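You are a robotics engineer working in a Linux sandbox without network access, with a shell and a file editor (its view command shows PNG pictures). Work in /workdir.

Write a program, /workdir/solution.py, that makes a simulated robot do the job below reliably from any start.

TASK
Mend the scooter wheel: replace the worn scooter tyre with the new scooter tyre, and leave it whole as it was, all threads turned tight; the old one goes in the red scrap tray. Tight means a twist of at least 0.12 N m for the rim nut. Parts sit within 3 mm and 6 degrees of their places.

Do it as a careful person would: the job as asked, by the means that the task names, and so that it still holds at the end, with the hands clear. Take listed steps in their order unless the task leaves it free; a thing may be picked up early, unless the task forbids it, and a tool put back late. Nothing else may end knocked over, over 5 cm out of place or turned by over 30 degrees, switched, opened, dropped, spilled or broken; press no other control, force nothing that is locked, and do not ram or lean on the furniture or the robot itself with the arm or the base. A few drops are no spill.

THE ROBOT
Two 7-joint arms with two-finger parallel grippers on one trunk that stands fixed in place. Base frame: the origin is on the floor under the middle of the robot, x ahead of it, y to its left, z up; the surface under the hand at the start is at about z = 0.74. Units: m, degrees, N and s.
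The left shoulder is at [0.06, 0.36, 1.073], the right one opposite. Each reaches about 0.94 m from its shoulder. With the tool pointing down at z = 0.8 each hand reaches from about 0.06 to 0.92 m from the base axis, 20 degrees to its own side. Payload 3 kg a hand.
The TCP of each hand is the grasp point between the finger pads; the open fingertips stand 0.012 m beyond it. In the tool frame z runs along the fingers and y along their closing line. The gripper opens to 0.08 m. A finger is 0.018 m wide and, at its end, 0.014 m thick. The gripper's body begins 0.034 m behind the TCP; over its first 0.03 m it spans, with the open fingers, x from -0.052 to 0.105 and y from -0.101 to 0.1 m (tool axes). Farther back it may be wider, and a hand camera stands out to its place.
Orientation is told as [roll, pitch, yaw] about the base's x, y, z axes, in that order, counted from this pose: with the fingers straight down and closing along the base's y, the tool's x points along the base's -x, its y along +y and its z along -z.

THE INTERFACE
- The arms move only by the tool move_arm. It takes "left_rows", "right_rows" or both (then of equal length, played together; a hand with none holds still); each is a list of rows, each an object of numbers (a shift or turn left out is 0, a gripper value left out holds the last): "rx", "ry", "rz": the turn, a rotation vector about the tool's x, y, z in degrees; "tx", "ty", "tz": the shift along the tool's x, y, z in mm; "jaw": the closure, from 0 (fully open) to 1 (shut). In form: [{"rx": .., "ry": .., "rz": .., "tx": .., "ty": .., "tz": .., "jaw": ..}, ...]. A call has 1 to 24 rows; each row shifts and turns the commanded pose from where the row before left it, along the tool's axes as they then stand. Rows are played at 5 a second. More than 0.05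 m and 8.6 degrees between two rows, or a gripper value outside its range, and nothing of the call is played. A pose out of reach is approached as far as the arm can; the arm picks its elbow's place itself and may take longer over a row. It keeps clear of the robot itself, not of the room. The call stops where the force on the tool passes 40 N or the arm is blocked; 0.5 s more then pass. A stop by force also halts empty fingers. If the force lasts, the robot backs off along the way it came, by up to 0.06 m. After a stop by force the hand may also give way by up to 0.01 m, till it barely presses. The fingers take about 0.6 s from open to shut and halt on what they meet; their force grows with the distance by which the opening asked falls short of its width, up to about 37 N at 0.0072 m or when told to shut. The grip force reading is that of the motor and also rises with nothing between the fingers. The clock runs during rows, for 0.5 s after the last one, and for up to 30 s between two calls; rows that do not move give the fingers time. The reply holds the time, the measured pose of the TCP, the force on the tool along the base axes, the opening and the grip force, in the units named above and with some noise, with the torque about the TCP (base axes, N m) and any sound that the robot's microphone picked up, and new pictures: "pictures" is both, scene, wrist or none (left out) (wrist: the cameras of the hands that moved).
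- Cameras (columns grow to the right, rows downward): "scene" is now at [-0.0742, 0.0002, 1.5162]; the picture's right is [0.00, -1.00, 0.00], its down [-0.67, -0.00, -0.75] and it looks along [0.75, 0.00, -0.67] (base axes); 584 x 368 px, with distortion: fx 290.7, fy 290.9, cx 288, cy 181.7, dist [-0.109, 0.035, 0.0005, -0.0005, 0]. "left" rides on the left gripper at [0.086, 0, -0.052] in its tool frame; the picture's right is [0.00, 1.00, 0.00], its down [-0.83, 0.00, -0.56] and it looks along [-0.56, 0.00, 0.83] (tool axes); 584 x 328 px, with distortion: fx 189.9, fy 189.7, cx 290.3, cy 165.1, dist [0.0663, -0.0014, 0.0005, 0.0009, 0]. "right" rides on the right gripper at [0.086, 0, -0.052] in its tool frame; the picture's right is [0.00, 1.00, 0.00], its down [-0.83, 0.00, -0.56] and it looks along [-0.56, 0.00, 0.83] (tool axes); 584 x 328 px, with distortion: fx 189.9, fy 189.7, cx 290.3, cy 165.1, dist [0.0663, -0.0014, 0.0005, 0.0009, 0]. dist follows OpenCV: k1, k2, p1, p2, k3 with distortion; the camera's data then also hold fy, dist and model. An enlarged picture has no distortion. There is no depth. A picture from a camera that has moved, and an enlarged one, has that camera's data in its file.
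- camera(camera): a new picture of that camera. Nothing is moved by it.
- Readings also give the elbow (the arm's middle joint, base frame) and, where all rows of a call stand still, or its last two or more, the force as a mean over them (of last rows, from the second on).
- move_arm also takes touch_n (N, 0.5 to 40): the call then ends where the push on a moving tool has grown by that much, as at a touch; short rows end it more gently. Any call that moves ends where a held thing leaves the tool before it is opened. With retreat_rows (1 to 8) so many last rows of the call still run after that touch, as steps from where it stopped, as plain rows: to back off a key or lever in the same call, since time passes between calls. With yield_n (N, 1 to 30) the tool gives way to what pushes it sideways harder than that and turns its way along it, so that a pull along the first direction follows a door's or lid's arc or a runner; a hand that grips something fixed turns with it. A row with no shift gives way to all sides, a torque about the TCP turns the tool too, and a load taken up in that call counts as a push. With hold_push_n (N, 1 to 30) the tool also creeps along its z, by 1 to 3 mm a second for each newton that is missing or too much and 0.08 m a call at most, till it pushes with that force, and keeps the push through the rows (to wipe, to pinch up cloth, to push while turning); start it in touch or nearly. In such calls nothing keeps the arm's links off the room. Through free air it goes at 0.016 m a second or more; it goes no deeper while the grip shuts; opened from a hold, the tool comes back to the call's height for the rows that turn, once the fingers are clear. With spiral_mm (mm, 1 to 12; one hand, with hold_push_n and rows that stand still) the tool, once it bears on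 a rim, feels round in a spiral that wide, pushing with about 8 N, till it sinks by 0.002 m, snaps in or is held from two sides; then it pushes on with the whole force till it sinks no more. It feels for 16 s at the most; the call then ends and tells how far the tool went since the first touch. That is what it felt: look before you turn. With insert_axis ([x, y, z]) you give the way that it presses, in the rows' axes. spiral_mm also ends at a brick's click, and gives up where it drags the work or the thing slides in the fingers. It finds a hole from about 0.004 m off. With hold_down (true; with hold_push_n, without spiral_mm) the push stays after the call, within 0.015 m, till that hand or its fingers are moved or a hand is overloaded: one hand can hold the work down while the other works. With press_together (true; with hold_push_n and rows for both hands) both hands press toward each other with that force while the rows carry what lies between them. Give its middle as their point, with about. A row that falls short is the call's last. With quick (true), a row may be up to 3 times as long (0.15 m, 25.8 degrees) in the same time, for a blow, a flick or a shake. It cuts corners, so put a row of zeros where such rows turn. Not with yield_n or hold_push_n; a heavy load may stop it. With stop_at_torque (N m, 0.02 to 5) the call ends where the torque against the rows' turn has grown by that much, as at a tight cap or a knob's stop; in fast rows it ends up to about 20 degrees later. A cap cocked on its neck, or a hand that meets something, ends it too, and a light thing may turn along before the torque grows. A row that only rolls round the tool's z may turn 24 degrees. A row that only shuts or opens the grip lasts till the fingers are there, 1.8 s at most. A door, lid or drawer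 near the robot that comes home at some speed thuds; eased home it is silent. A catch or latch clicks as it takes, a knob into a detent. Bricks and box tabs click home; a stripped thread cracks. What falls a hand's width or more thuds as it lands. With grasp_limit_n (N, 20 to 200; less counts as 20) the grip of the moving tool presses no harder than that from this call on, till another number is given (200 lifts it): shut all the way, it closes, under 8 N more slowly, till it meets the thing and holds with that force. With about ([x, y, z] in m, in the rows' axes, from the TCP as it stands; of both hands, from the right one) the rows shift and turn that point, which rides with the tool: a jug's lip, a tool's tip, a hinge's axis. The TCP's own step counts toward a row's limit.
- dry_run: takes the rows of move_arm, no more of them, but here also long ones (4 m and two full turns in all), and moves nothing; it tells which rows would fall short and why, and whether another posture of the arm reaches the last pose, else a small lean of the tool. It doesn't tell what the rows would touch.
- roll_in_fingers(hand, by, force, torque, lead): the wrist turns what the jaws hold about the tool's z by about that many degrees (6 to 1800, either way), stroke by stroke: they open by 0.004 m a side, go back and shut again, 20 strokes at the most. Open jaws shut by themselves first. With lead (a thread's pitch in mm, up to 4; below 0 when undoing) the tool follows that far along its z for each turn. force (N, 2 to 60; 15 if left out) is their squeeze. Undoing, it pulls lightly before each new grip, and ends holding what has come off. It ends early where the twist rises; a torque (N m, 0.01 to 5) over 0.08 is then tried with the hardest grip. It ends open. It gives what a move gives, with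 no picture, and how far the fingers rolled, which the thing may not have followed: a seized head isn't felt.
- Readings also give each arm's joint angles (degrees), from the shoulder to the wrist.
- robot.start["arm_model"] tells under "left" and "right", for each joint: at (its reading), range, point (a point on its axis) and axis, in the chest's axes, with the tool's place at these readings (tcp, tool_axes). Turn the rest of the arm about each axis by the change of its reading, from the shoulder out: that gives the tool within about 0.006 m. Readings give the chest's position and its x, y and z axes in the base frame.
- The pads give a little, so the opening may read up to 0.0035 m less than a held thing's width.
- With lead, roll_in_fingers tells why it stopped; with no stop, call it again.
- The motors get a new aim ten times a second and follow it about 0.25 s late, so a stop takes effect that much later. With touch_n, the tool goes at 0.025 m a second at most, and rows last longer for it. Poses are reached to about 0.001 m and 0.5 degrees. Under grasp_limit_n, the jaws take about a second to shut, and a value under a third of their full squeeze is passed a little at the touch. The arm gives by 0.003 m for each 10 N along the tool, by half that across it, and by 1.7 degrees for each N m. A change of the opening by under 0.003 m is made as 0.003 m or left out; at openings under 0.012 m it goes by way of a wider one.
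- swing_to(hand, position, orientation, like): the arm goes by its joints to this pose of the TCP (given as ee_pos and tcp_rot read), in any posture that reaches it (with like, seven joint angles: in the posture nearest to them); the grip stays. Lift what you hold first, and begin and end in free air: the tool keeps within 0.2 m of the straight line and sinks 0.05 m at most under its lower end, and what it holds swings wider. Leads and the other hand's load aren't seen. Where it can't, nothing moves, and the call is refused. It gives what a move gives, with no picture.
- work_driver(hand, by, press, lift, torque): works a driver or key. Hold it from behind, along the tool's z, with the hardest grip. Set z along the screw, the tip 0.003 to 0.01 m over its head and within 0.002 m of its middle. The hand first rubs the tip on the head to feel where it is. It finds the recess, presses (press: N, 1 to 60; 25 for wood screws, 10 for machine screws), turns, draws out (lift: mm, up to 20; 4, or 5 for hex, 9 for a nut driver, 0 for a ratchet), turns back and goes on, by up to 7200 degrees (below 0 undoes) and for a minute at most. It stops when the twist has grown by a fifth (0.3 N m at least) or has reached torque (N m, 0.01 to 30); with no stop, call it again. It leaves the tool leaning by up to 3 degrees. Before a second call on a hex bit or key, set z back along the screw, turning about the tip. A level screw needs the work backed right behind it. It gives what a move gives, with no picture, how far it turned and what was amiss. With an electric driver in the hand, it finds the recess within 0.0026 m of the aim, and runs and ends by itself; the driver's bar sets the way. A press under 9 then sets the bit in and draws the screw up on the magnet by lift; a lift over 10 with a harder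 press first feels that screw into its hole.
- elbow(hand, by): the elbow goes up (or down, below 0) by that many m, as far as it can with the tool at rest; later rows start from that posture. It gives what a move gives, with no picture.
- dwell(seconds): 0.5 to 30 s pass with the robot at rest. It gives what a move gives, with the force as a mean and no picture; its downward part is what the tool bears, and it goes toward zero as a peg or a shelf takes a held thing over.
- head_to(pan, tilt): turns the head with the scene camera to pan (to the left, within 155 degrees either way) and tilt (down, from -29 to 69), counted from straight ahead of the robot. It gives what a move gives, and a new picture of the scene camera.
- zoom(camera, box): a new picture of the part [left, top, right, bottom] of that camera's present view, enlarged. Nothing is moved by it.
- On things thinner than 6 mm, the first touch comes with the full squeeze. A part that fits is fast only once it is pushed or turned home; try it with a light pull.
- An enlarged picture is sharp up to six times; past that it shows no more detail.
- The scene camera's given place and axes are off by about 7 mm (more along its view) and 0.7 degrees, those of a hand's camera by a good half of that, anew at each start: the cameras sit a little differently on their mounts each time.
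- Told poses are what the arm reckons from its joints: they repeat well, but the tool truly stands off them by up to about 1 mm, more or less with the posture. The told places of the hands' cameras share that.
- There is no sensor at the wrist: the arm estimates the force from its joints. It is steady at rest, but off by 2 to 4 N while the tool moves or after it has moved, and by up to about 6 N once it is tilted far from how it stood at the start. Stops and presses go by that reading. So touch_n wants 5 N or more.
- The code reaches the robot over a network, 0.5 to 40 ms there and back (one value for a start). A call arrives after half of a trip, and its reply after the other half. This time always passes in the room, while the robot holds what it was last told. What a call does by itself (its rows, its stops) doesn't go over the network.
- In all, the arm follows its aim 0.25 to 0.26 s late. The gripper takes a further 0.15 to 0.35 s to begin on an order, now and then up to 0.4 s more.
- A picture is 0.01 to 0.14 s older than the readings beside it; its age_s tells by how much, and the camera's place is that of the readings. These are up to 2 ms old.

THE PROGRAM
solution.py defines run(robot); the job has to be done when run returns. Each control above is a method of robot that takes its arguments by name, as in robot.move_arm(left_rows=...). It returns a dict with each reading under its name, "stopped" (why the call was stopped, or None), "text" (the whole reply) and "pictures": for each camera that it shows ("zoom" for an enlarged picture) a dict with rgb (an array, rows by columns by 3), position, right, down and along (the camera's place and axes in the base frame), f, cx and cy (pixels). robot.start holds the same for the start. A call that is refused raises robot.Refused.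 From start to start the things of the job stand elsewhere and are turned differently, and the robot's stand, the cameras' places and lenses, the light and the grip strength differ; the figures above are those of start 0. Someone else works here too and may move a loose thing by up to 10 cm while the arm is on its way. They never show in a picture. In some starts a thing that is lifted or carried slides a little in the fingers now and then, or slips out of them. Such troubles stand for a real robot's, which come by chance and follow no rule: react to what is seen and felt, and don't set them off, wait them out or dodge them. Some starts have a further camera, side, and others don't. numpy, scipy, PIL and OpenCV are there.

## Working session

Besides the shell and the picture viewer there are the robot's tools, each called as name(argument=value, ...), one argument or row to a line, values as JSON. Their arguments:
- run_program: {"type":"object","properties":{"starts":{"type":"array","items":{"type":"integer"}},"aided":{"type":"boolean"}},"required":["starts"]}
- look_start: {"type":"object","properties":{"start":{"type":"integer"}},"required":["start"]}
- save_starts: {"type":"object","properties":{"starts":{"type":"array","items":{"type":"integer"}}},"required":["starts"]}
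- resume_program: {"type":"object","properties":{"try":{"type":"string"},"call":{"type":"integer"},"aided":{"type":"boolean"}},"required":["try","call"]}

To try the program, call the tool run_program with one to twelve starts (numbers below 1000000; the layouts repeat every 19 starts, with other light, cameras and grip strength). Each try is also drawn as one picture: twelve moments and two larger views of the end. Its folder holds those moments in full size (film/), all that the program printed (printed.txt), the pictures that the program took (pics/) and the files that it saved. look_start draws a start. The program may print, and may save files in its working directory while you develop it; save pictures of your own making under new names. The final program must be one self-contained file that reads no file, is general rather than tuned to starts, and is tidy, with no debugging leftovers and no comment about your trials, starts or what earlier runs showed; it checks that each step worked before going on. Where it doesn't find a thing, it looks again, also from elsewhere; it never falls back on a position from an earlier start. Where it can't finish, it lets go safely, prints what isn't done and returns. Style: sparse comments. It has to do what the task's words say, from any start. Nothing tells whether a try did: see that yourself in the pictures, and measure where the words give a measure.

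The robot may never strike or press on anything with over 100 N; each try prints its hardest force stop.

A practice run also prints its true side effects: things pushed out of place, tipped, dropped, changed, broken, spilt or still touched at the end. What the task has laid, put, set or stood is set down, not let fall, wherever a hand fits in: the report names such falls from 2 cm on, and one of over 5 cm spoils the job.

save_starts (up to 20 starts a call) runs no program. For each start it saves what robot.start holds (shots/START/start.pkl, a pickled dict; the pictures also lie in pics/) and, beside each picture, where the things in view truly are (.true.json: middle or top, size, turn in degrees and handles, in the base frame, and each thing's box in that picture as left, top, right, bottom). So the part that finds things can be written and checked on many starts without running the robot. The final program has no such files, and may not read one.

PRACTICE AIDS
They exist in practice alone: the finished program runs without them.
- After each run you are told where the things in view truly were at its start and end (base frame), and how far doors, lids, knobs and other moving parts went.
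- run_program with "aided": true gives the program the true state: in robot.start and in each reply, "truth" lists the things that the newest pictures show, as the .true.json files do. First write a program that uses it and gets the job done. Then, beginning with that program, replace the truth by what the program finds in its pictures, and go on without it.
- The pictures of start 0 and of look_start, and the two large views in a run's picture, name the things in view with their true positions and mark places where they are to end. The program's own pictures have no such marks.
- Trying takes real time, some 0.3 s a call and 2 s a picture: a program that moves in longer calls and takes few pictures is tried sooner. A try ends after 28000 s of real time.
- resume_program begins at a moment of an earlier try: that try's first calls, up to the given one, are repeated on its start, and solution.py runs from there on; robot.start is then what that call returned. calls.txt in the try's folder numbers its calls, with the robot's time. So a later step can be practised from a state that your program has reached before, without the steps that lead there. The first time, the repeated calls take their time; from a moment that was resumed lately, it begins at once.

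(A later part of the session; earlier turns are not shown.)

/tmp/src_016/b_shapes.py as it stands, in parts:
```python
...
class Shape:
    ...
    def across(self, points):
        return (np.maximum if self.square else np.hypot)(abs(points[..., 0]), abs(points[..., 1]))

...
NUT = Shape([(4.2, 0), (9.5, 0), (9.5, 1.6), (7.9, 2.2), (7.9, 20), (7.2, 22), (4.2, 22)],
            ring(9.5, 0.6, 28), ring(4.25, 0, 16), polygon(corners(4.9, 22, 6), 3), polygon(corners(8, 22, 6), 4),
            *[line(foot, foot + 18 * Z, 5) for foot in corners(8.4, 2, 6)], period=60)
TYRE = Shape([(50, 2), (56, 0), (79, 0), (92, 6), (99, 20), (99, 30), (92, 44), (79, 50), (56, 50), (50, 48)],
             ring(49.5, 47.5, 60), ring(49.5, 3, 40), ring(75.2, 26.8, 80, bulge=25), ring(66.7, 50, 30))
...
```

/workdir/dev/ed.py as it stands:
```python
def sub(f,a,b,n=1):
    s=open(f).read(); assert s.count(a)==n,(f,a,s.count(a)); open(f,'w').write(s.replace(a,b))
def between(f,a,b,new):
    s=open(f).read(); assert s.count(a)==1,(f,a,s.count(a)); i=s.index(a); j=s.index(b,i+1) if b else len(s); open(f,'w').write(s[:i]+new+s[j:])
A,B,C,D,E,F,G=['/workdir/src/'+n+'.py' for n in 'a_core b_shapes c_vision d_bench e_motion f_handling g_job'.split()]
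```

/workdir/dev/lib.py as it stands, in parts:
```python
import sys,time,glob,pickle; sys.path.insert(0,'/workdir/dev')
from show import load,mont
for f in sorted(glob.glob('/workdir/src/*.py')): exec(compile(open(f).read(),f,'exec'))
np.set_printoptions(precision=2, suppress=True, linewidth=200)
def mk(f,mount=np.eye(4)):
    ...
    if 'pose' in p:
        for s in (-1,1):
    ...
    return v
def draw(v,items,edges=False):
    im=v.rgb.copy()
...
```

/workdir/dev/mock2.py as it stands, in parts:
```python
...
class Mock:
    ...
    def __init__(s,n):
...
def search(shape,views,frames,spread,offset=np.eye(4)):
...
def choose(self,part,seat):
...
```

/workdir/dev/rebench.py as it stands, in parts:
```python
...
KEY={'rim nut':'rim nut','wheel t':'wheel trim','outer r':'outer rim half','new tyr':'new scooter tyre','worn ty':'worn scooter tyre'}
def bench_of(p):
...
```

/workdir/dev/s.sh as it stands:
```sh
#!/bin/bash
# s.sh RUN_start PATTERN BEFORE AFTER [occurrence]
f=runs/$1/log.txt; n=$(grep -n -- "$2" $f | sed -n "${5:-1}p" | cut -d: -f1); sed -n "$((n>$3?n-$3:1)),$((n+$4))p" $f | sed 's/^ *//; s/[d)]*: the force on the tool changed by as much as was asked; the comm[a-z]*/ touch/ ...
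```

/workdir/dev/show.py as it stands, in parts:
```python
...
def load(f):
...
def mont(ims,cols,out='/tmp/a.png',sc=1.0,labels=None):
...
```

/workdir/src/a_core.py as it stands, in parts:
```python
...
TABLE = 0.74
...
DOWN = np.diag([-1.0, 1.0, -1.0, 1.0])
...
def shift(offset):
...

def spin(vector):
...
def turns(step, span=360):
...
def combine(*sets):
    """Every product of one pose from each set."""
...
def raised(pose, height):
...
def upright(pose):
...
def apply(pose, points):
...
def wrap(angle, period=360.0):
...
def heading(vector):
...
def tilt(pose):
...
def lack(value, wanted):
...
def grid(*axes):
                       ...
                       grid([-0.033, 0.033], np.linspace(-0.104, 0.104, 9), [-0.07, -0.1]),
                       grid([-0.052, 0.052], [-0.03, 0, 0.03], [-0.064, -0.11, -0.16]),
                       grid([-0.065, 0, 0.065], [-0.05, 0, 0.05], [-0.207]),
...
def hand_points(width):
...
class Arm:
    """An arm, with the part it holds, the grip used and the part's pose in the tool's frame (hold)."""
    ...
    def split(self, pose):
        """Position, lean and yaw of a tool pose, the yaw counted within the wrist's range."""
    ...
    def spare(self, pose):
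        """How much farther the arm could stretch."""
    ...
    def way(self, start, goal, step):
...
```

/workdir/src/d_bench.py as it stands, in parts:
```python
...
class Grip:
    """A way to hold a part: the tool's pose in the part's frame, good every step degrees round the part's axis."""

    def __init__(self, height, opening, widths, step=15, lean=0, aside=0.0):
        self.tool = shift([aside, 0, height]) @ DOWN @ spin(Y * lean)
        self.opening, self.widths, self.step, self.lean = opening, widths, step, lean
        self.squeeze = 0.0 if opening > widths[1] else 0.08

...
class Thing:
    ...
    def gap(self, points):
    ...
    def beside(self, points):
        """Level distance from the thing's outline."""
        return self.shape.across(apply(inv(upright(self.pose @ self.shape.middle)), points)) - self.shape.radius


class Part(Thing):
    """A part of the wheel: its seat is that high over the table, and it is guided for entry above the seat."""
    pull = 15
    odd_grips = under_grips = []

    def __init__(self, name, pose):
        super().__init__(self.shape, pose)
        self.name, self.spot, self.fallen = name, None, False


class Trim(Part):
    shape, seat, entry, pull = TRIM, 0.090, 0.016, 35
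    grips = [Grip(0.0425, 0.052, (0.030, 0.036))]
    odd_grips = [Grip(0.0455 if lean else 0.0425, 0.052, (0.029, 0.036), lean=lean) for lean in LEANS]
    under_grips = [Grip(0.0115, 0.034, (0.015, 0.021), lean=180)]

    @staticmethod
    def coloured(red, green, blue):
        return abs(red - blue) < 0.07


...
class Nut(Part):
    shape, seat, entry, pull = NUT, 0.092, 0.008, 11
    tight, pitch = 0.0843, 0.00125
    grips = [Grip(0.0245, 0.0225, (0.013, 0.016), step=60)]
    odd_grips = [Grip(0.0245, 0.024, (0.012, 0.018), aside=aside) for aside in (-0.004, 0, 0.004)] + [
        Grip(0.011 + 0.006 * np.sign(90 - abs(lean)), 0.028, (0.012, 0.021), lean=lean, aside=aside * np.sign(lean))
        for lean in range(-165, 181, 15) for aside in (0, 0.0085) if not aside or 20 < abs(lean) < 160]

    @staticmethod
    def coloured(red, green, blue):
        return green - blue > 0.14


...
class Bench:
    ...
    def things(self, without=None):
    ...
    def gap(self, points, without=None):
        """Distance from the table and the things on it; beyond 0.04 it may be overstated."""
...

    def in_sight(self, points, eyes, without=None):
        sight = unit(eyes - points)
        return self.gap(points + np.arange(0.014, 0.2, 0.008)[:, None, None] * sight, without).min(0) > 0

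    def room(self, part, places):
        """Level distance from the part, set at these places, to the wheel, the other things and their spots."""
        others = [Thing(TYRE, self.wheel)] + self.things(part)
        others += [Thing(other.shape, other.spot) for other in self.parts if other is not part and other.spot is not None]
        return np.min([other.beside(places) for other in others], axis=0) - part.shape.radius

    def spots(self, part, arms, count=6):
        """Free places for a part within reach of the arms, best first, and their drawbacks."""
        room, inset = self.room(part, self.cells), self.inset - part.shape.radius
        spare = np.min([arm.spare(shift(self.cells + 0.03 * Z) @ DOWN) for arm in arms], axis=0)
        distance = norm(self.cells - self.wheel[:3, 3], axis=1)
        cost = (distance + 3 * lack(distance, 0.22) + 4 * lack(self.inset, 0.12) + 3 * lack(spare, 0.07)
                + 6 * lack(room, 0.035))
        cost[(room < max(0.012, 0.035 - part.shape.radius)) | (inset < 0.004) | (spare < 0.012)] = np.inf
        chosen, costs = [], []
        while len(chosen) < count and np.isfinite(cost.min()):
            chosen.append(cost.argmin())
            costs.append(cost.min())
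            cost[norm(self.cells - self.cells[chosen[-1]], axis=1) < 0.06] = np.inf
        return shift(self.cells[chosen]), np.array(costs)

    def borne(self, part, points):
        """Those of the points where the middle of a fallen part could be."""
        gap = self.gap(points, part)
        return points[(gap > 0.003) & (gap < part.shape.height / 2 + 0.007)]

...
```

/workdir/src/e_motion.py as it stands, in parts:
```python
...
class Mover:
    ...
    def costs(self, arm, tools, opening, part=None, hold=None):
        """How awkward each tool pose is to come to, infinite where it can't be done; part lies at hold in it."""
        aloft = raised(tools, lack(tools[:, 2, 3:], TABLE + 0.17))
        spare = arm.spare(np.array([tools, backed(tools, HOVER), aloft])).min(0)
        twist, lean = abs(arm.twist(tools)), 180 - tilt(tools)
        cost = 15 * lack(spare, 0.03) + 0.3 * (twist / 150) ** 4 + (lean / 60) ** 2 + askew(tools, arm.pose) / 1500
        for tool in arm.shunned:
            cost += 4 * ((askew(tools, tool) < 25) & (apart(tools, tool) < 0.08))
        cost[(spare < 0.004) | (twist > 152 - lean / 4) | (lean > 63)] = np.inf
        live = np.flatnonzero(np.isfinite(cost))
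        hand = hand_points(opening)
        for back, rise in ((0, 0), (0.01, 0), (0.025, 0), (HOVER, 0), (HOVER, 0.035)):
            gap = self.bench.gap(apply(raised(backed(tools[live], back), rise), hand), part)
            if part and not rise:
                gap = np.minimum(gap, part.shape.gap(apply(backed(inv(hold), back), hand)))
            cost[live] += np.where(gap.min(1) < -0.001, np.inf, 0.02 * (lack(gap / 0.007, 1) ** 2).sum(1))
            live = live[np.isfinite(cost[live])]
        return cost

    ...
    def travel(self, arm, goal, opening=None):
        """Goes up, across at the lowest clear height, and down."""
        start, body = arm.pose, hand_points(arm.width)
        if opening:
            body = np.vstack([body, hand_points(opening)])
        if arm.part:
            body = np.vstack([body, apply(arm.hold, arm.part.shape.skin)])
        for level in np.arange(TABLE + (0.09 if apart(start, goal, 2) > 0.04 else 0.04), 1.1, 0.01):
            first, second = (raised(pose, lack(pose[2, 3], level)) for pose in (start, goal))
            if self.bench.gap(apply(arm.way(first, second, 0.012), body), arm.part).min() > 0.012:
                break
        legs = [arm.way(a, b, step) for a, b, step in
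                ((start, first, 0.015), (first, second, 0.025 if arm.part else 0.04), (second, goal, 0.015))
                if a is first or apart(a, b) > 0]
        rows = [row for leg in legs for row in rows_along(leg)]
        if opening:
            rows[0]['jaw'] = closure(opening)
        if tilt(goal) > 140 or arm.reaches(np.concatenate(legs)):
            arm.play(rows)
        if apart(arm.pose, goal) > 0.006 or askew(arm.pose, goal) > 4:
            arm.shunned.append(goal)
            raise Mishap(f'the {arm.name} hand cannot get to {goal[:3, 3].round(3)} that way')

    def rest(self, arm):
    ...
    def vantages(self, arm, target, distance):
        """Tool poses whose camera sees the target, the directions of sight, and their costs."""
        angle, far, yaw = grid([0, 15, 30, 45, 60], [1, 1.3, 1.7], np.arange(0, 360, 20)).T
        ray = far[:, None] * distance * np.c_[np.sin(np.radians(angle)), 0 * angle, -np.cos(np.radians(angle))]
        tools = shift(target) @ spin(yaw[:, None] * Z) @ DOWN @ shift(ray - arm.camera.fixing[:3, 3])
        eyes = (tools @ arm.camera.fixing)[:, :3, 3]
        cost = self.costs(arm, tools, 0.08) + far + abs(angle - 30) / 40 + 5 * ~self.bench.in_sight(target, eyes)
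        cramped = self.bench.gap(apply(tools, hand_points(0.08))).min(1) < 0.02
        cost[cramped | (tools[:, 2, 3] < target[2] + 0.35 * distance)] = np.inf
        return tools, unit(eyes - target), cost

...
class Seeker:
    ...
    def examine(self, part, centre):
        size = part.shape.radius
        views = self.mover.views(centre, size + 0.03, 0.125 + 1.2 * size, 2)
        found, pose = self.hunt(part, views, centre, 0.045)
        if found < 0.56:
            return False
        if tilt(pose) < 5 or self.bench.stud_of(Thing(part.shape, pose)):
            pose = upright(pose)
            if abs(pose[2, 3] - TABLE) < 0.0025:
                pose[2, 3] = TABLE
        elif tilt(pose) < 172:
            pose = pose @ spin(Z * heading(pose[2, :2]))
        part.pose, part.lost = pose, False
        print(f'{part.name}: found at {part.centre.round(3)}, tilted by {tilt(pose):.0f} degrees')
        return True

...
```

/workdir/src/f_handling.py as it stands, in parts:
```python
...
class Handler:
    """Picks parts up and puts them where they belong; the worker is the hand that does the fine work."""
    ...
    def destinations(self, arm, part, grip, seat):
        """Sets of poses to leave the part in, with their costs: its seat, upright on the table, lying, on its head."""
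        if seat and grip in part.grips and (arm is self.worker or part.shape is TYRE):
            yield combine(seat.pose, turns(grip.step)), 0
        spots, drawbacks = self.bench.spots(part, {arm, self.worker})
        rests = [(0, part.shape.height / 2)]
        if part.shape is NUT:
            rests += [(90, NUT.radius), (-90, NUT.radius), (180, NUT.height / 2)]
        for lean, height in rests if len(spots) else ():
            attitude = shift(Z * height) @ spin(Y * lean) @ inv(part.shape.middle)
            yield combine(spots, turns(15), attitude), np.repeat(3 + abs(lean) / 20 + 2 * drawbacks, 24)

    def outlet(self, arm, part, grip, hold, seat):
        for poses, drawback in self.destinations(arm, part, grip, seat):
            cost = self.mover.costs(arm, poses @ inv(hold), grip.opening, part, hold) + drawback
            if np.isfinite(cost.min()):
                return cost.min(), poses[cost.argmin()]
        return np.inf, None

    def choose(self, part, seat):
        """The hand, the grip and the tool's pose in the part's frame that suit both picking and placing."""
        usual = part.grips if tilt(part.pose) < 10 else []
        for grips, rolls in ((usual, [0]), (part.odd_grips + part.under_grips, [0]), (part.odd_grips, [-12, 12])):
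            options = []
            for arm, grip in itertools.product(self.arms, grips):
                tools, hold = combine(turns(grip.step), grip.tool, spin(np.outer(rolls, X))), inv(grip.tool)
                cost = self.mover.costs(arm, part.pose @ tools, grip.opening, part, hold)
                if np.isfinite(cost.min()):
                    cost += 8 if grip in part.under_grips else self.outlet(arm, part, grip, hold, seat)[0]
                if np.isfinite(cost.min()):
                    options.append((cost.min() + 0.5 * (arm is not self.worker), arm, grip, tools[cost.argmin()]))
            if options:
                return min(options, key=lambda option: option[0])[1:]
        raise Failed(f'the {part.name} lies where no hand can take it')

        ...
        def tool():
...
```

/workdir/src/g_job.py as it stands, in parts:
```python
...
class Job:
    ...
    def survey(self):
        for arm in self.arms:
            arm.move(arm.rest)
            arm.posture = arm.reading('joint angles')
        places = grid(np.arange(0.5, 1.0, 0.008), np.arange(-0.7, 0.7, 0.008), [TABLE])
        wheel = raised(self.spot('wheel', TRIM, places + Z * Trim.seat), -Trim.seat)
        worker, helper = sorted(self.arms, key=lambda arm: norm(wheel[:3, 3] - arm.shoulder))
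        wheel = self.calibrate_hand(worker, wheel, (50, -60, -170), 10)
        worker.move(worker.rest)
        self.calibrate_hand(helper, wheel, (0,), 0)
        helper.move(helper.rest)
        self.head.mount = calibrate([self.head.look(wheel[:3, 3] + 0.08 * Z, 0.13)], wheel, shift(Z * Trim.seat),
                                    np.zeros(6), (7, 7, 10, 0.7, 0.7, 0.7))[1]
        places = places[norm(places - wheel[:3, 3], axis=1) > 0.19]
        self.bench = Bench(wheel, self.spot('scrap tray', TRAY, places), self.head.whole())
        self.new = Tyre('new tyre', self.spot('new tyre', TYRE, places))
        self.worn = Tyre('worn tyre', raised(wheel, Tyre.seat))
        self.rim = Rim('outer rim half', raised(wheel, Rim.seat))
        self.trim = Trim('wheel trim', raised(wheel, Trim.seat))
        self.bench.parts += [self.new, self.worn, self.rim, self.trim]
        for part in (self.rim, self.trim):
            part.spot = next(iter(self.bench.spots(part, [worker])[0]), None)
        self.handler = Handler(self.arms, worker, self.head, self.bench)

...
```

View /workdir/runs/018_start66/film.png

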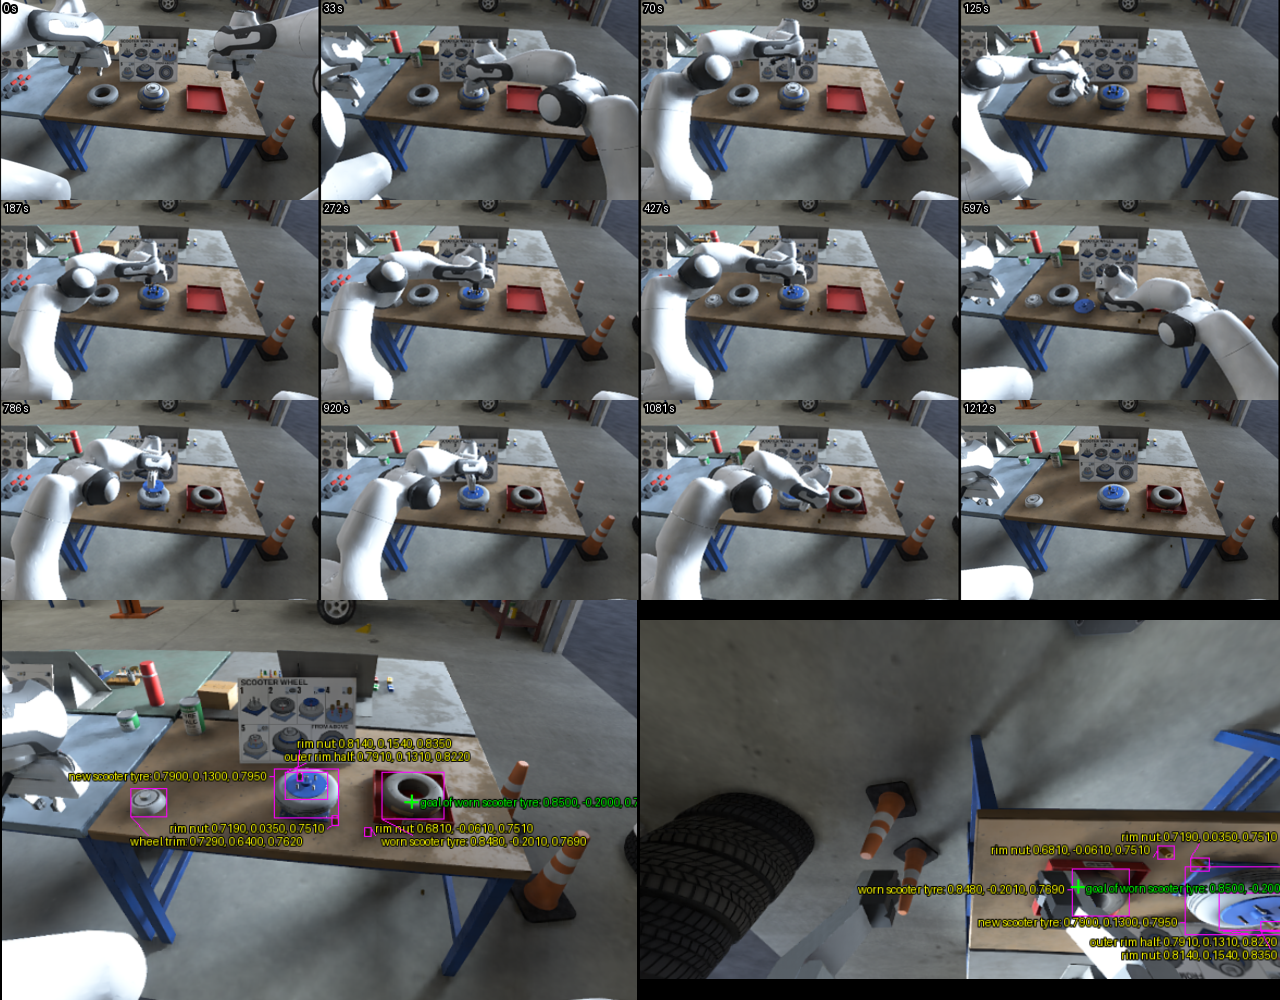

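```bash
cd /workdir && cat > dev/track.py <<'EOF'
import sys,glob,pickle,numpy as np
seen={}
for f in sorted(glob.glob(f'runs/{sys.argv[1]}/*.pkl')):
    p=pickle.load(open(f,'rb'))
    for t in p['truth'] or []:
        if t['name']==sys.argv[2]:
            c=np.array(t['centre']); k=next((k for k in seen if np.linalg.norm(np.array(k[:3])-c)<0.003),(*t['centre'],t['tilt'])); seen.setdefault(k,[]).append(int(f.split('/')[-1][:3]))
for k,v in seen.items(): print(k,v[0],v[-1])
EOF
python3 dev/track.py 018_start66 "rim nut"; grep -n "set_down off\|stand_clear\|thud" runs/018_start66/log.txt | cut -c1-110; tail -22 runs/018_start66/log.txt | grep -v "hunt\|find" | cut -c1-150
```

```text
(0.814, 0.106, 0.836, 0) 16 32
(0.814, 0.154, 0.836, 0) 16 84
(0.766, 0.154, 0.835, 0) 16 39
(0.766, 0.106, 0.836, 0) 16 28
(0.828, 0.302, 0.751, 0) 25 80
(0.714, 0.021, 0.751, 0) 29 31
(0.734, 0.022, 0.751, 0) 33 36
(0.711, 0.022, 0.751, 0) 33 36
(0.731, -0.029, 0.764, 0) 37 37
(0.698, 0.011, 0.751, 0) 37 43
(0.73, -0.03, 0.751, 0) 38 40
(0.719, 0.035, 0.751, 0) 40 138
(0.665, -0.036, 0.751, 0) 41 41
(0.638, -0.038, 0.751, 0) 42 118
(0.68, -0.06, 0.764, 0) 44 44
(0.681, -0.061, 0.751, 0) 45 135
(0.814, 0.156, 0.865, 0) 81 81
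(0.814, 0.154, 0.843, 0) 82 83
31:    [134] set_down off [-0.2 -0.4  0.4] l [0.73   0.6392 0.7853] lean 20 twist -38 w 0.0327 F [ 1.2 -0.2  0
38:       [218] call 92 travel ['heard: thud']  [0.8305, 0.3202, 0.8521] [3.8, 0.3, -2.2]
47:       [304] call 119 travel ['heard: thud']  [0.6818, -0.0304, 0.8806] [1.3, -0.1, -1.5]
56:       [387] call 145 travel ['heard: thud']  [0.7182, 0.0017, 0.8798] [-0.7, -1.2, -2.0]
67:    [420] set_down off [-0.2 -0.5  1.7] l [ 0.7293 -0.0307  0.7584] lean 45 twist -90 w 0.0160 F [-0.8  2.3
72:       [492] call 188 travel ['heard: thud']  [0.6976, -0.0174, 0.8792] [2.4, 1.4, -0.5]
83:    [527] set_down off [ 0.7 -0.6  0.3] l [ 0.6813 -0.061   0.7651] lean 0 twist 64 w 0.0144 F [ 0.7 -0.9 -
100:    [579] set_down off [0.3 0.  0.2] l [0.7203 0.3    0.7735] lean 20 twist -40 w 0.0296 F [ 1.5 -1.6  0.6
243:       [1120] call 537 travel ['heard: thud']  [0.67, -0.0025, 0.8569] [1.3, -0.9, -1.7]
245:       [1121] call 538 let_go ['heard: thud, thud, thud, thud']  [0.6702, -0.0021, 0.8569] [1.2, -1.1, 0.2
rim nut 2: found at [0.72  0.035 0.751], tilted by 0 degrees
    [1169] choose rim nut 2 left lean 15 usual False tilt 15 spare 0.063 
    [1172] confirm #130 rim nut 2 [0.1] [0.7196 0.0348 0.74  ] err [ 0.6 -0.2  0. ] tilt 0/0 
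rim nut 2: it is not seen where it should be
rim nut 2: found at [0.72  0.035 0.751], tilted by 0 degrees
    [1183] choose rim nut 2 left lean 15 usual False tilt 15 spare 0.063 
    [1191] confirm #134 rim nut 2 [0.09] [0.7195 0.0347 0.74  ] err [ 0.5 -0.3  0. ] tilt 0/0 
rim nut 2: it is not seen where it should be
rim nut 2: found at [0.72  0.035 0.751], tilted by 0 degrees
    [1201] choose rim nut 2 left lean 15 usual False tilt 15 spare 0.063 
    [1208] confirm #138 rim nut 2 [0.09] [0.7196 0.0348 0.74  ] err [ 0.6 -0.2  0. ] tilt 0/0 
rim nut 2: it is not seen where it should be
stopped: the rim nut 2 could not be brought to its place
not done: fit and tighten the rim nuts; press on the wheel trim
```

```bash
cd /workdir && cat > /tmp/t3.py <<'EOF'
exec(open('/workdir/dev/rebench.py').read())
ims=[];L=[]
for f in ('57/029','57/030','58/028','58/029','58/033'):
    v=mk(glob.glob(f'runs/018_start{f}_*.pkl')[0]); b=bench_of(v.pic); part=[p for p in b.parts if p.name=='rim nut 2'][0]
    if part.lost: ims.append(draw(v,[],True)); L.append(f); continue
    fr=shift(part.centre); s,pose=search(NUT,[v],fr,(2,2,1,8,8,8),inv(fr)@part.pose); print(f,s)
    ims+=[v.rgb.copy(),draw(v,[(NUT,pose)],True)]; L+=[f,f]
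mont(ims[:6],2,labels=L)
EOF
python3 /tmp/t3.py
```

```text
58/028 0.8892187073060126
58/029 0.913735348786791
58/033 0.9025392663769664
```

View /tmp/a.png

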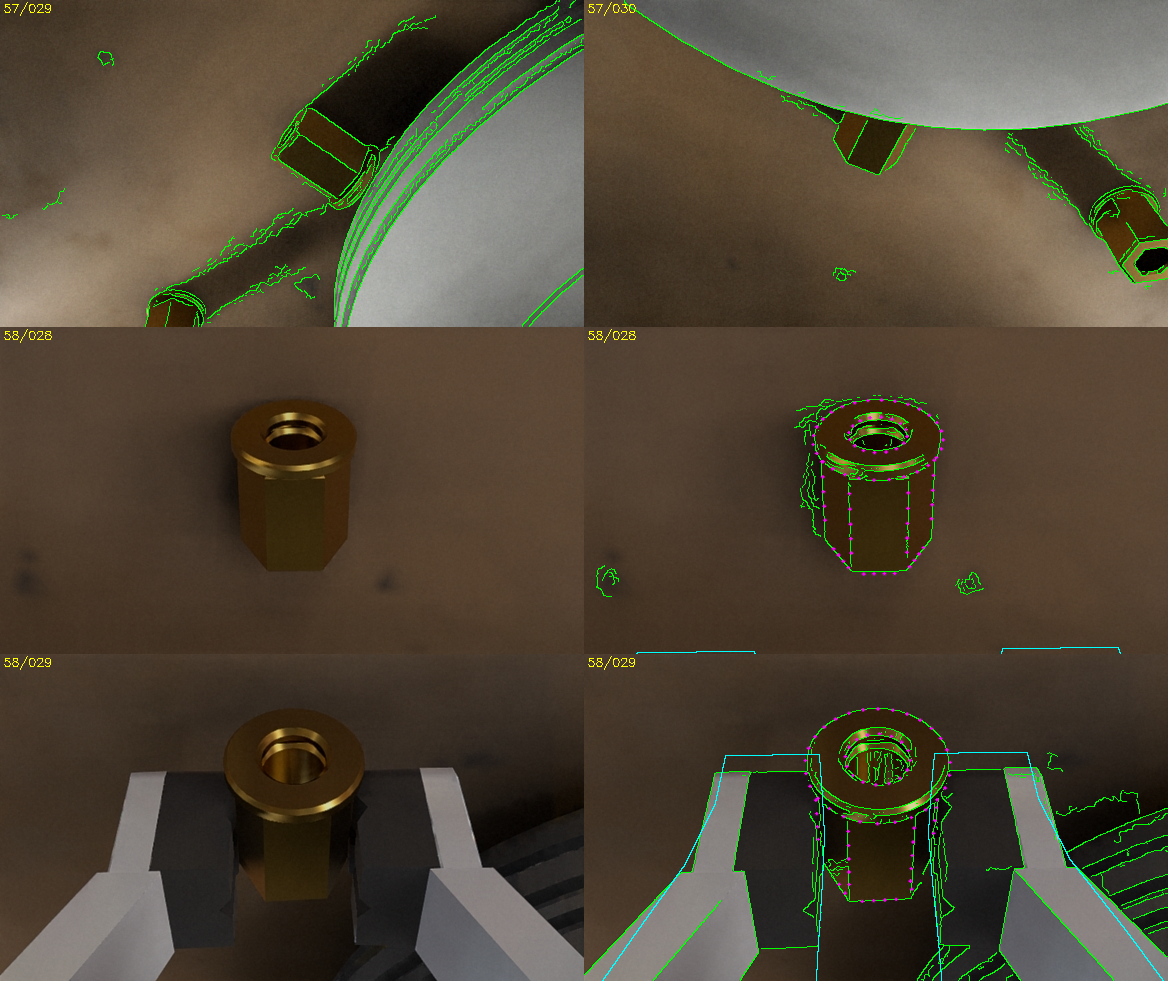

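```bash
cd /workdir && cat > dev/huntstat.py <<'EOF'
exec(open('/workdir/dev/rebench.py').read())
import re,collections
R=collections.defaultdict(list)
for d in sorted(glob.glob(f'runs/{sys.argv[1]}_*')):
    for l in open(d+'/log.txt'):
        m=re.search(r'hunt #(\d+) n(\d) at \[(.*?)\] -> ([\d.]+) \[(.*?)\] tilt (\d+)',l)
        if not m: continue
        n=int(m[1]); k=int(m[2]); P=[pickle.load(open(glob.glob(f'{d}/{i:03d}_*.pkl')[0],'rb')) for i in range(n-k+1,n+1)]
        parts=P[0]['state']['parts']; lost=[p for p in parts if p[3]]; c=np.array(m[5].split(),float); at=np.array(m[3].split(),float)
        if len({p[0] for p in lost})>1: lost=[p for p in lost if p[0]!='Nut']
        sh=globals()[lost[0][0]].shape
        T=[t for p in P for t in p['truth'] or [] if t['name']==KEY[lost[0][1][:7]] and all(norm((q[2]@sh.middle)[:3,3]-t['centre'])>.008 for q in parts if not q[3] and q[0]==lost[0][0])]
        t=min(T,key=lambda t:norm(c-t['centre'])) if T else None
        dt=lambda t:min(abs(int(m[6])-t['tilt']),abs(180-int(m[6])-t['tilt']) if sh is TYRE else 999)
        kind='absent' if t is None or norm((at-t['centre'])[:2])>(.04 if k==2 else .13) else 'good' if norm(c-t['centre'])<(.003 if k==2 else .025) and (k==1 or dt(t)<10) else 'wrong'
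        R[lost[0][0],k,kind].append((float(m[4]),f'{d[14:]}#{n}'))
for k,v in sorted(R.items()):
    v.sort(); print(k,len(v),np.percentile([a for a,_ in v],[0,10,50,90,100]),v[:3] if k[2]=='good' else v[-(8 if k[2]=='wrong' else 2):])
EOF
python3 dev/huntstat.py 018
```

```text
('Nut', 1, 'absent') 84 [0.   0.   0.55 0.69 0.76] [(0.74, '58#304'), (0.76, '58#171')]
('Nut', 1, 'good') 135 [0.53 0.64 0.74 0.81 0.91] [(0.53, '57#73'), (0.53, '59#47'), (0.54, '58#25')]
('Nut', 1, 'wrong') 20 [0.   0.44 0.62 0.73 0.77] [(0.65, '65#33'), (0.71, '60#40'), (0.72, '70#45'), (0.73, '60#53'), (0.73, '61#33'), (0.73, '64#21'), (0.74, '59#51'), (0.77, '73#21')]
('Nut', 2, 'absent') 66 [0.   0.   0.35 0.45 0.55] [(0.5, '70#33'), (0.55, '57#90')]
('Nut', 2, 'good') 136 [0.49 0.67 0.76 0.83 0.87] [(0.49, '57#36'), (0.49, '57#75'), (0.5, '57#93')]
('Nut', 2, 'wrong') 13 [0.28 0.3  0.43 0.59 0.62] [(0.38, '58#271'), (0.43, '58#255'), (0.47, '58#252'), (0.5, '58#268'), (0.51, '58#264'), (0.53, '57#30'), (0.61, '73#111'), (0.62, '59#49')]
('Rim', 1, 'absent') 1 [0.91 0.91 0.91 0.91 0.91] [(0.91, '58#137')]
('Rim', 1, 'good') 12 [0.64 0.66 0.88 0.92 0.93] [(0.64, '65#54'), (0.64, '73#188'), (0.8, '66#47')]
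('Rim', 1, 'wrong') 4 [0.41 0.43 0.51 0.62 0.66] [(0.41, '58#134'), (0.47, '58#131'), (0.54, '58#122'), (0.66, '58#125')]
('Rim', 2, 'absent') 4 [0.33 0.35 0.39 0.39 0.39] [(0.39, '58#133'), (0.39, '58#136')]
('Rim', 2, 'good') 10 [0.68 0.7  0.85 0.88 0.89] [(0.68, '65#56'), (0.7, '73#190'), (0.84, '66#49')]
('Rim', 2, 'wrong') 3 [0.34 0.34 0.35 0.37 0.37] [(0.34, '58#118'), (0.35, '58#121'), (0.37, '58#130')]
('Trim', 1, 'good') 17 [0.65 0.71 0.82 0.87 0.9 ] [(0.65, '61#12'), (0.69, '73#12'), (0.73, '64#12')]
('Trim', 2, 'good') 17 [0.74 0.78 0.81 0.84 0.87] [(0.74, '61#14'), (0.78, '59#14'), (0.78, '59#18')]
('Tyre', 1, 'good') 5 [0.75 0.76 0.86 0.92 0.93] [(0.75, '66#54'), (0.77, '58#144'), (0.86, '65#61')]
('Tyre', 1, 'wrong') 6 [0.44 0.47 0.67 0.82 0.91] [(0.44, '73#200'), (0.5, '64#72'), (0.66, '73#195'), (0.68, '60#70'), (0.74, '73#197'), (0.91, '63#131')]
('Tyre', 2, 'absent') 5 [0.32 0.42 0.6  0.7  0.71] [(0.69, '64#74'), (0.71, '63#133')]
('Tyre', 2, 'good') 5 [0.65 0.67 0.82 0.89 0.9 ] [(0.65, '66#56'), (0.71, '58#146'), (0.82, '65#63')]
```

```bash
cd /workdir && dev/s.sh 018_start58 "DROP outer" 0 20 | grep -v n2 ; dev/s.sh 018_start73 "DROP worn" 2 4; cd runs; python3 ../dev/show.py 4 0.62 018_start58/{116,122,138,264,268}_* 018_start60/072_* 018_start63/133_* 018_start64/074_* 018_start65/063_* 018_start59/053_* 018_start70/047_* 018_start61/026_*
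```

```text
DROP outer rim half row 4
outer rim half: it slipped out of the fingers
[964] hunt #116 n1 at [0.7001 0.2199 0.752 ] -> 0.92 [0.6716 0.2119 0.7767] tilt 33 cpu 3
[976] hunt #119 n1 at [0.6801 0.1499 0.836 ] -> 0.88 [0.6718 0.2121 0.7751] tilt 34 
[988] hunt #122 n1 at [0.7101 0.1499 0.764 ] -> 0.54 [0.7968 0.1693 0.7571] tilt 33 cpu 4
[1000] hunt #125 n1 at [0.6801 0.1199 0.764 ] -> 0.66 [0.6477 0.0925 0.7585] tilt 35 cpu 4
[1013] hunt #128 n1 at [0.6601 0.3199 0.752 ] -> 0.93 [0.6719 0.2112 0.7763] tilt 33 
[1025] hunt #131 n1 at [0.7001 0.0999 0.8 ] -> 0.47 [0.7399 0.0819 0.8222] tilt 157 
[1034] hunt #134 n1 at [0.7801 0.1399 0.764 ] -> 0.41 [0.7372 0.0804 0.8164] tilt 169 
[1043] hunt #137 n1 at [0.8301 0.2499 0.752 ] -> 0.91 [0.6708 0.211 0.776 ] tilt 33 
outer rim half: found at [0.672 0.212 0.777], tilted by 34 degrees
[1050] find err [-0.3 -0.3 0.2] tilt 34/33 cpu 42
[1050] choose outer rim half left lean 20 usual False tilt 14 spare 0.208 

[1407] confirm #194 worn tyre [0.67] [ 0.741 -0.0702 0.77 ] err [ 1. -0.2 0. ] tilt 0/0 
[1416] grasp r [ 0.7411 -0.0706 0.8205] lean 20 twist 25 w 0.0726 F [-0.3 1.1 -2.2] 
DROP worn tyre row 5
[1421] call 755 travel ['heard: thud, thud'] [0.7576, -0.1644, 0.9216] [-0.1, 0.2, -3.3]
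worn tyre: it slipped out of the fingers
[1425] hunt #195 n1 at [ 0.7598 -0.1701 0.752 ] -> 0.66 [ 0.8889 -0.0224 0.7516] tilt 58 cpu 5
[1434] call 762 travel ): the force on the tool passed its limit at 49 N (the readings are [0.7598, -0.052, 0.9079] [0.7, 1.6, -0.3]
```

View /tmp/a.png

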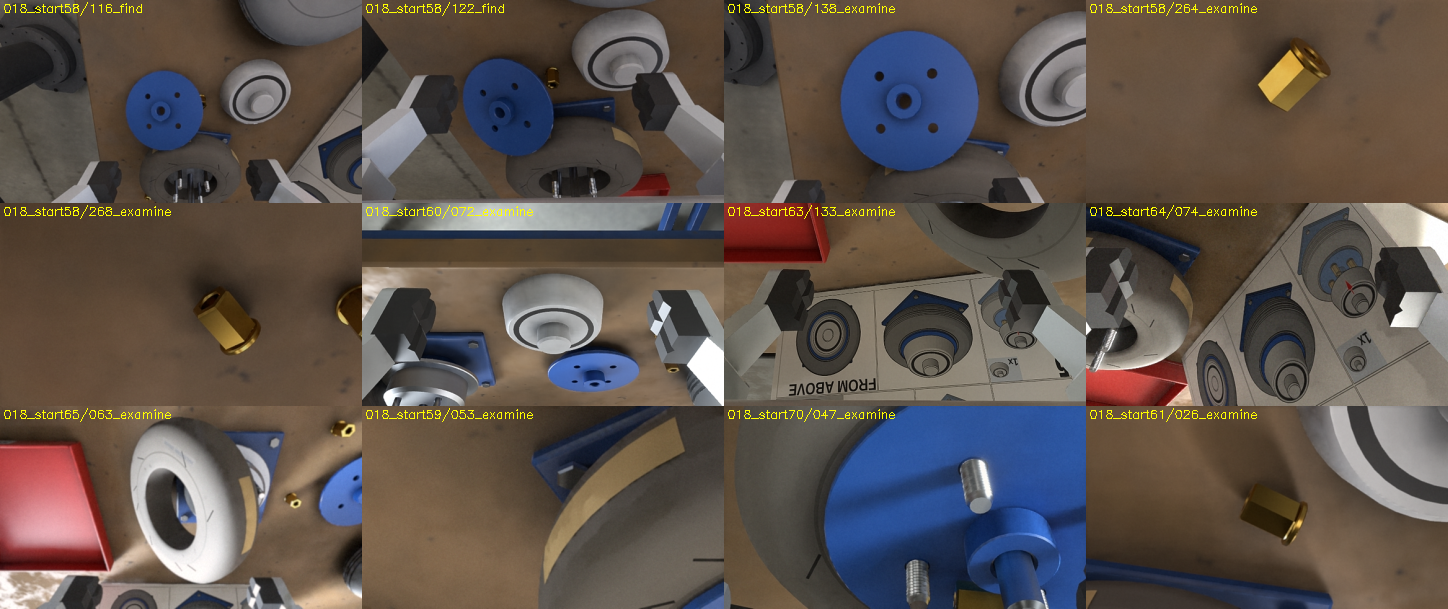

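```bash
cd /workdir && python3 - <<'EOF'
exec(open('dev/ed.py').read())
# hand model
sub(A,"grid([-0.052, 0.052], [-0.03, 0, 0.03], [-0.064, -0.11, -0.16]),","grid([-0.052, -0.04, 0.052], [-0.03, 0, 0.03], [-0.043]),\n                       grid([-0.052, 0.052], [-0.03, 0, 0.03], [-0.07, -0.11, -0.16]),")
# grips
between(D,"    def __init__(self, height, opening","        self.opening, self.widths",'''    def __init__(self, height, opening, widths, step=15, lean=0, aside=(0, 0), roll=0):
        self.tool = shift([*aside, height]) @ DOWN @ spin(Y * lean) @ spin(Z * roll)
''')
between(D,"    odd_grips = [Grip(0.0245","    @staticmethod",'''    head_grips = [Grip(0.0245, 0.024, (0.012, 0.018), aside=(aside, 0)) for aside in (-0.004, 0, 0.004)]
    side_grips = [Grip(0.011 + 0.006 * np.sign(90 - lean), 0.026, (0.012, 0.021), lean=lean, aside=(up, 0), roll=roll)
                  for lean in (15, 30, 40, 50, 60, 70, 80, 90, 105, 120, 135, 150, 165, 180)
                  for up in (0, 0.0085) if not up or 20 < lean < 160 for roll in (0, 180)]
    end_grips = [Grip(0.011, 0.028, (0.019, 0.024), lean=90, aside=(0.006, aside), roll=roll)
                 for aside in (-0.009, 0, 0.009) for roll in (-90, 90)]
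    odd_grips = head_grips + side_grips + end_grips
    righting = [grip.tool for grip in side_grips if grip.lean in (50, 70) and grip.tool[0, 3]]
    rests = [(0, -12, -24), (95, 75), (180,)]

''')
sub(D,'''    pull = 15
    odd_grips = under_grips = []
''','''    pull, rests, under_grips = 15, [(0,)], []
''')
sub(D,"(0.015, 0.021), lean=180","(0.017, 0.024), lean=180")
sub(D,'''        return self.shape.across(apply(inv(upright(self.pose @ self.shape.middle)), points)) - self.shape.radius
''','''        level = abs(apply(inv(upright(self.pose @ self.shape.middle)), points)[:, :2])
        if self.shape.square:
            return norm(lack(self.shape.radius, level), axis=1)
        return norm(level, axis=1) - self.shape.radius
''')
sub(D,'''        others = [Thing(TYRE, self.wheel)] + self.things(part)
        others += [Thing(other.shape, other.spot) for other in self.parts if other is not part and other.spot is not None]
''','''        others = [other for other in self.parts if other is not part]
        others += [Thing(other.shape, other.spot) for other in others if other.spot is not None]
        others += [Thing(TYRE, self.wheel)] + self.fixtures
''')
between(D,"    def spots(self","        chosen, costs =",'''    def spots(self, part, arm, worker, count=6):
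        """Free places where the arm could leave a part for the worker, best first, and their drawbacks."""
        room, inset = self.room(part, self.cells), self.inset - part.shape.radius
        leaving, taking = (hand.spare(shift(self.cells + 0.03 * Z) @ DOWN) for hand in (arm, worker))
        distance = norm(self.cells - self.wheel[:3, 3], axis=1)
        cost = (distance + 3 * lack(distance, 0.22) + 4 * lack(self.inset, 0.12) + 6 * lack(room, 0.035)
                + 3 * lack(np.minimum(leaving, taking), 0.07))
        cost[(room < max(0.012, 0.035 - part.shape.radius)) | (inset < 0.004) | (taking < 0.012)] = np.inf
''')
sub(D,"(gap < part.shape.height / 2 + 0.007)]","(gap < max(part.shape.height / 2 + 0.007, 0.6 * part.shape.radius))]")
sub(D,'''    def in_sight(self''','''    def headroom(self):
        """How far a part whose place is not known may stand up from what is known."""
        return max((1.2 * part.shape.radius for part in self.parts if part.lost), default=0)

    def in_sight(self''')
sub(G,"self.bench.spots(part, [worker])","self.bench.spots(part, worker, worker)")
sub(E,'''            if self.bench.gap(apply(arm.way(first, second, 0.012), body), arm.part).min() > 0.012:
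''','''            across = raised(arm.way(first, second, 0.012), -self.bench.headroom())
            if self.bench.gap(apply(across, body), arm.part).min() > 0.012:
''')
sub(E,"self.bench.gap(apply(tools, hand_points(0.08))).min(1) < 0.02","self.bench.gap(apply(raised(tools, -self.bench.headroom()), hand_points(0.08))).min(1) < 0.02")
between(F,"        spots, drawbacks = self.bench.spots","    def outlet(",'''        spots, drawbacks = self.bench.spots(part, arm, self.worker)
        for leans in part.rests if len(spots) else ():
            attitudes = spin(np.outer(leans, Y))
            attitudes[:, 2, 3] = -apply(attitudes, part.shape.skin)[..., 2].min(1)
            poses = combine(spots, turns(15), attitudes)
            cost = 3 + 2 * np.repeat(drawbacks, len(poses) // len(spots)) + tilt(poses) / 25
            if 0 < leans[0] < 180:
                righting = self.mover.costs(self.worker, combine(poses, Nut.righting), 0.026, part)
                cost += np.minimum(righting.reshape(len(poses), -1).min(1), 4)
            yield poses, cost

''')
sub(E,"            if part and not rise:","            if hold is not None and not rise:")
sub(F,'''        usual = part.grips if tilt(part.pose) < 10 else []
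''','''        usual = part.grips if tilt(part.pose) < 10 else []
        level = spin(Z * (0 if usual else heading(part.pose[2, :2])))
''')
sub(F,"combine(turns(grip.step), grip.tool, spin(np.outer(rolls, X))), inv(grip.tool)","combine(level, turns(grip.step), grip.tool, spin(np.outer(rolls, X))), inv(grip.tool)")
sub(E,'''        elif tilt(pose) < 172:
            pose = pose @ spin(Z * heading(pose[2, :2]))
''','')
EOF
cat > dev/mc.py <<'EOF'
"""Monte Carlo of the rescue planner on saved bench states: mc.py where count"""
exec(open('/workdir/dev/rebench.py').read())
import collections
def handler_of(f):
    p=load(f); b=bench_of(p); arms=[]
    for k,name in enumerate(('left','right')):
        a=Arm.__new__(Arm); a.name=name; a.side=1-2*k; a.shoulder=np.array([0.06,0.36*a.side,1.073]); a.shunned=[]; a.part=None; a.rest=shift([0.36,0.56*a.side,1.08])@DOWN
        a.link=type('L',(),dict(state={name+'_ee_pos':a.rest[:3,3],name+'_tcp_rot':[0,0,0],name+'_width':0.08})); arms.append(a)
        a.camera=type('C',(),dict(fixing=shift([0.086,0,-0.052])))
    return Handler(arms,min(arms,key=lambda a:norm(b.wheel[:3,3]-a.shoulder)),None,b)
def lying(h,nut,where,rng):
    b=h.bench
    while True:
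        if where=='plate': r,z=0.055*rng.random()**.5,0.824
        else: r,z=rng.uniform(0.09,0.26),TABLE
        a=rng.uniform(0,360); at=b.wheel[:3,3]+r*spin(Z*a)[:3,0]
        if abs(at[0]-b.wheel[0,3])>0.15: continue
        R=spin(Z*rng.uniform(0,360))@spin(Y*{'head':180,'stand':0}.get(where,95)); pose=shift([*at[:2],z-apply(R,NUT.skin)[:,2].min()])@R@spin(Z*rng.uniform(0,60))
        if b.gap(apply(pose,NUT.skin),nut).min()>-0.0004: return pose
if __name__=='__main__':
    where=sys.argv[1]; rng=np.random.default_rng(1); out=collections.Counter(); t=time.time()
    fs=sorted(glob.glob('runs/016_start*/0'+('1[7-9]' if where=='plate' else '2[0-7]')+'_confirm.pkl')+glob.glob('runs/016_start*/025_confirm.pkl'))
    for i in range(int(sys.argv[2])):
        h=handler_of(rng.choice(fs)); nut=[p for p in h.bench.parts if p.shape is NUT][0]; nut.pose=first=lying(h,nut,where,rng); story=[]
        for step in range(5):
            try: arm,grip,tool=h.choose(nut,None)
            except Failed: story.append('NOGRIP'); break
            goal=h.outlet(arm,nut,grip,inv(grip.tool),None)[1]; story.append('end' if grip in nut.end_grips else 'side'); nut.pose=goal
            if tilt(goal)<30: break
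            if tilt(goal)<90: R=spin(Z*heading(goal[:3,2]))@spin(Y*95); nut.pose=shift([*goal[:2,3],TABLE-apply(R,NUT.skin)[:,2].min()])@R
        out[' '.join(story)]+=1
        if 'NOGRIP' in story or len(story)>3:
            c=(first@NUT.middle)[:3,3]; d=c-h.bench.wheel[:3,3]; print(story,'r %.0f az %.0f axis-radial %.0f room %.0f'%(1000*norm(d[:2]),heading(d),wrap(heading(first[:3,2])-heading(d)),1000*h.bench.room(nut,c[None])[0]))
    print(where,out,'%.0fs'%(time.time()-t))
EOF
(OMP_NUM_THREADS=1 python3 dev/mc.py plate 40 > /tmp/o1 2>&1 &  OMP_NUM_THREADS=1 python3 dev/mc.py table 50 > /tmp/o2 2>&1; wait); cat /tmp/o1 /tmp/o2
```

```text
['side', 'side', 'side', 'side', 'side'] r 58 az 42 axis-radial -60 room -50
['NOGRIP'] r 49 az -8 axis-radial -5 room -59
['NOGRIP'] r 42 az 15 axis-radial 175 room -67
['side', 'side', 'side', 'side', 'side'] r 44 az 40 axis-radial -105 room -65
['NOGRIP'] r 63 az -59 axis-radial 18 room -45
['side', 'side', 'side', 'side', 'side'] r 41 az 66 axis-radial -126 room -68
['NOGRIP'] r 33 az -72 axis-radial -165 room -75
['NOGRIP'] r 36 az 106 axis-radial 8 room -73
['NOGRIP'] r 28 az -79 axis-radial -175 room -80
['side', 'side', 'side', 'side', 'side'] r 43 az 35 axis-radial -131 room -66
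['side', 'side', 'side', 'side', 'side'] r 36 az -3 axis-radial 76 room -73
['side', 'side', 'side', 'side', 'side'] r 44 az 106 axis-radial 163 room -65
['NOGRIP'] r 31 az -75 axis-radial -67 room -78
['NOGRIP'] r 34 az -176 axis-radial -21 room -75
['NOGRIP'] r 44 az 13 axis-radial 17 room -64
['NOGRIP'] r 61 az 24 axis-radial 9 room -48
['NOGRIP'] r 58 az -69 axis-radial 38 room -51
['NOGRIP'] r 33 az 14 axis-radial 10 room -76
['NOGRIP'] r 36 az -9 axis-radial 135 room -73
['NOGRIP'] r 33 az 34 axis-radial -39 room -76
plate Counter({'side': 20, 'NOGRIP': 14, 'side side side side side': 6}) 60s
['NOGRIP'] r 98 az -95 axis-radial -71 room -11
['NOGRIP'] r 137 az 159 axis-radial -111 room 29
['NOGRIP'] r 114 az 95 axis-radial 175 room 5
['NOGRIP'] r 141 az 54 axis-radial -65 room 24
['NOGRIP'] r 116 az -131 axis-radial 51 room 3
['NOGRIP'] r 213 az 51 axis-radial -116 room 45
['NOGRIP'] r 216 az 67 axis-radial -138 room 46
['NOGRIP'] r 130 az -1 axis-radial -126 room 21
['side', 'side', 'side', 'side', 'side'] r 106 az 177 axis-radial 145 room -2
['NOGRIP'] r 231 az -124 axis-radial -148 room -54
['NOGRIP'] r 128 az -56 axis-radial 78 room 19
['NOGRIP'] r 146 az 117 axis-radial 132 room 38
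['NOGRIP'] r 131 az 147 axis-radial -109 room 22
['NOGRIP'] r 187 az -69 axis-radial -168 room 25
['NOGRIP'] r 155 az 156 axis-radial 84 room 46
['NOGRIP'] r 162 az 42 axis-radial 32 room 8
['NOGRIP'] r 143 az 117 axis-radial 91 room 34
['NOGRIP'] r 102 az 170 axis-radial -93 room -7
['NOGRIP'] r 165 az -78 axis-radial -176 room 38
['NOGRIP'] r 105 az -10 axis-radial 155 room -3
['NOGRIP'] r 218 az 70 axis-radial 71 room 4
['NOGRIP'] r 157 az -17 axis-radial 90 room 31
['NOGRIP'] r 151 az -133 axis-radial -90 room 8
['NOGRIP'] r 135 az -95 axis-radial -106 room 27
['NOGRIP'] r 90 az 103 axis-radial -103 room -19
['NOGRIP'] r 151 az -82 axis-radial 92 room 3
['NOGRIP'] r 180 az 48 axis-radial 32 room 23
['NOGRIP'] r 160 az -79 axis-radial -64 room 42
['NOGRIP'] r 181 az 104 axis-radial 178 room 56
['NOGRIP'] r 93 az -17 axis-radial -149 room -15
['NOGRIP'] r 245 az 58 axis-radial 126 room 20
['NOGRIP'] r 146 az 46 axis-radial -29 room 31
['NOGRIP'] r 227 az -127 axis-radial -15 room -60
['NOGRIP'] r 152 az -113 axis-radial 169 room 44
['NOGRIP'] r 108 az 83 axis-radial 66 room -1
['side', 'side', 'side', 'side', 'side'] r 238 az 111 axis-radial -104 room 29
['NOGRIP'] r 109 az -19 axis-radial -70 room 1
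['NOGRIP'] r 102 az 163 axis-radial -130 room -7
table Counter({'NOGRIP': 36, 'side': 12, 'side side side side side': 2}) 50s
```

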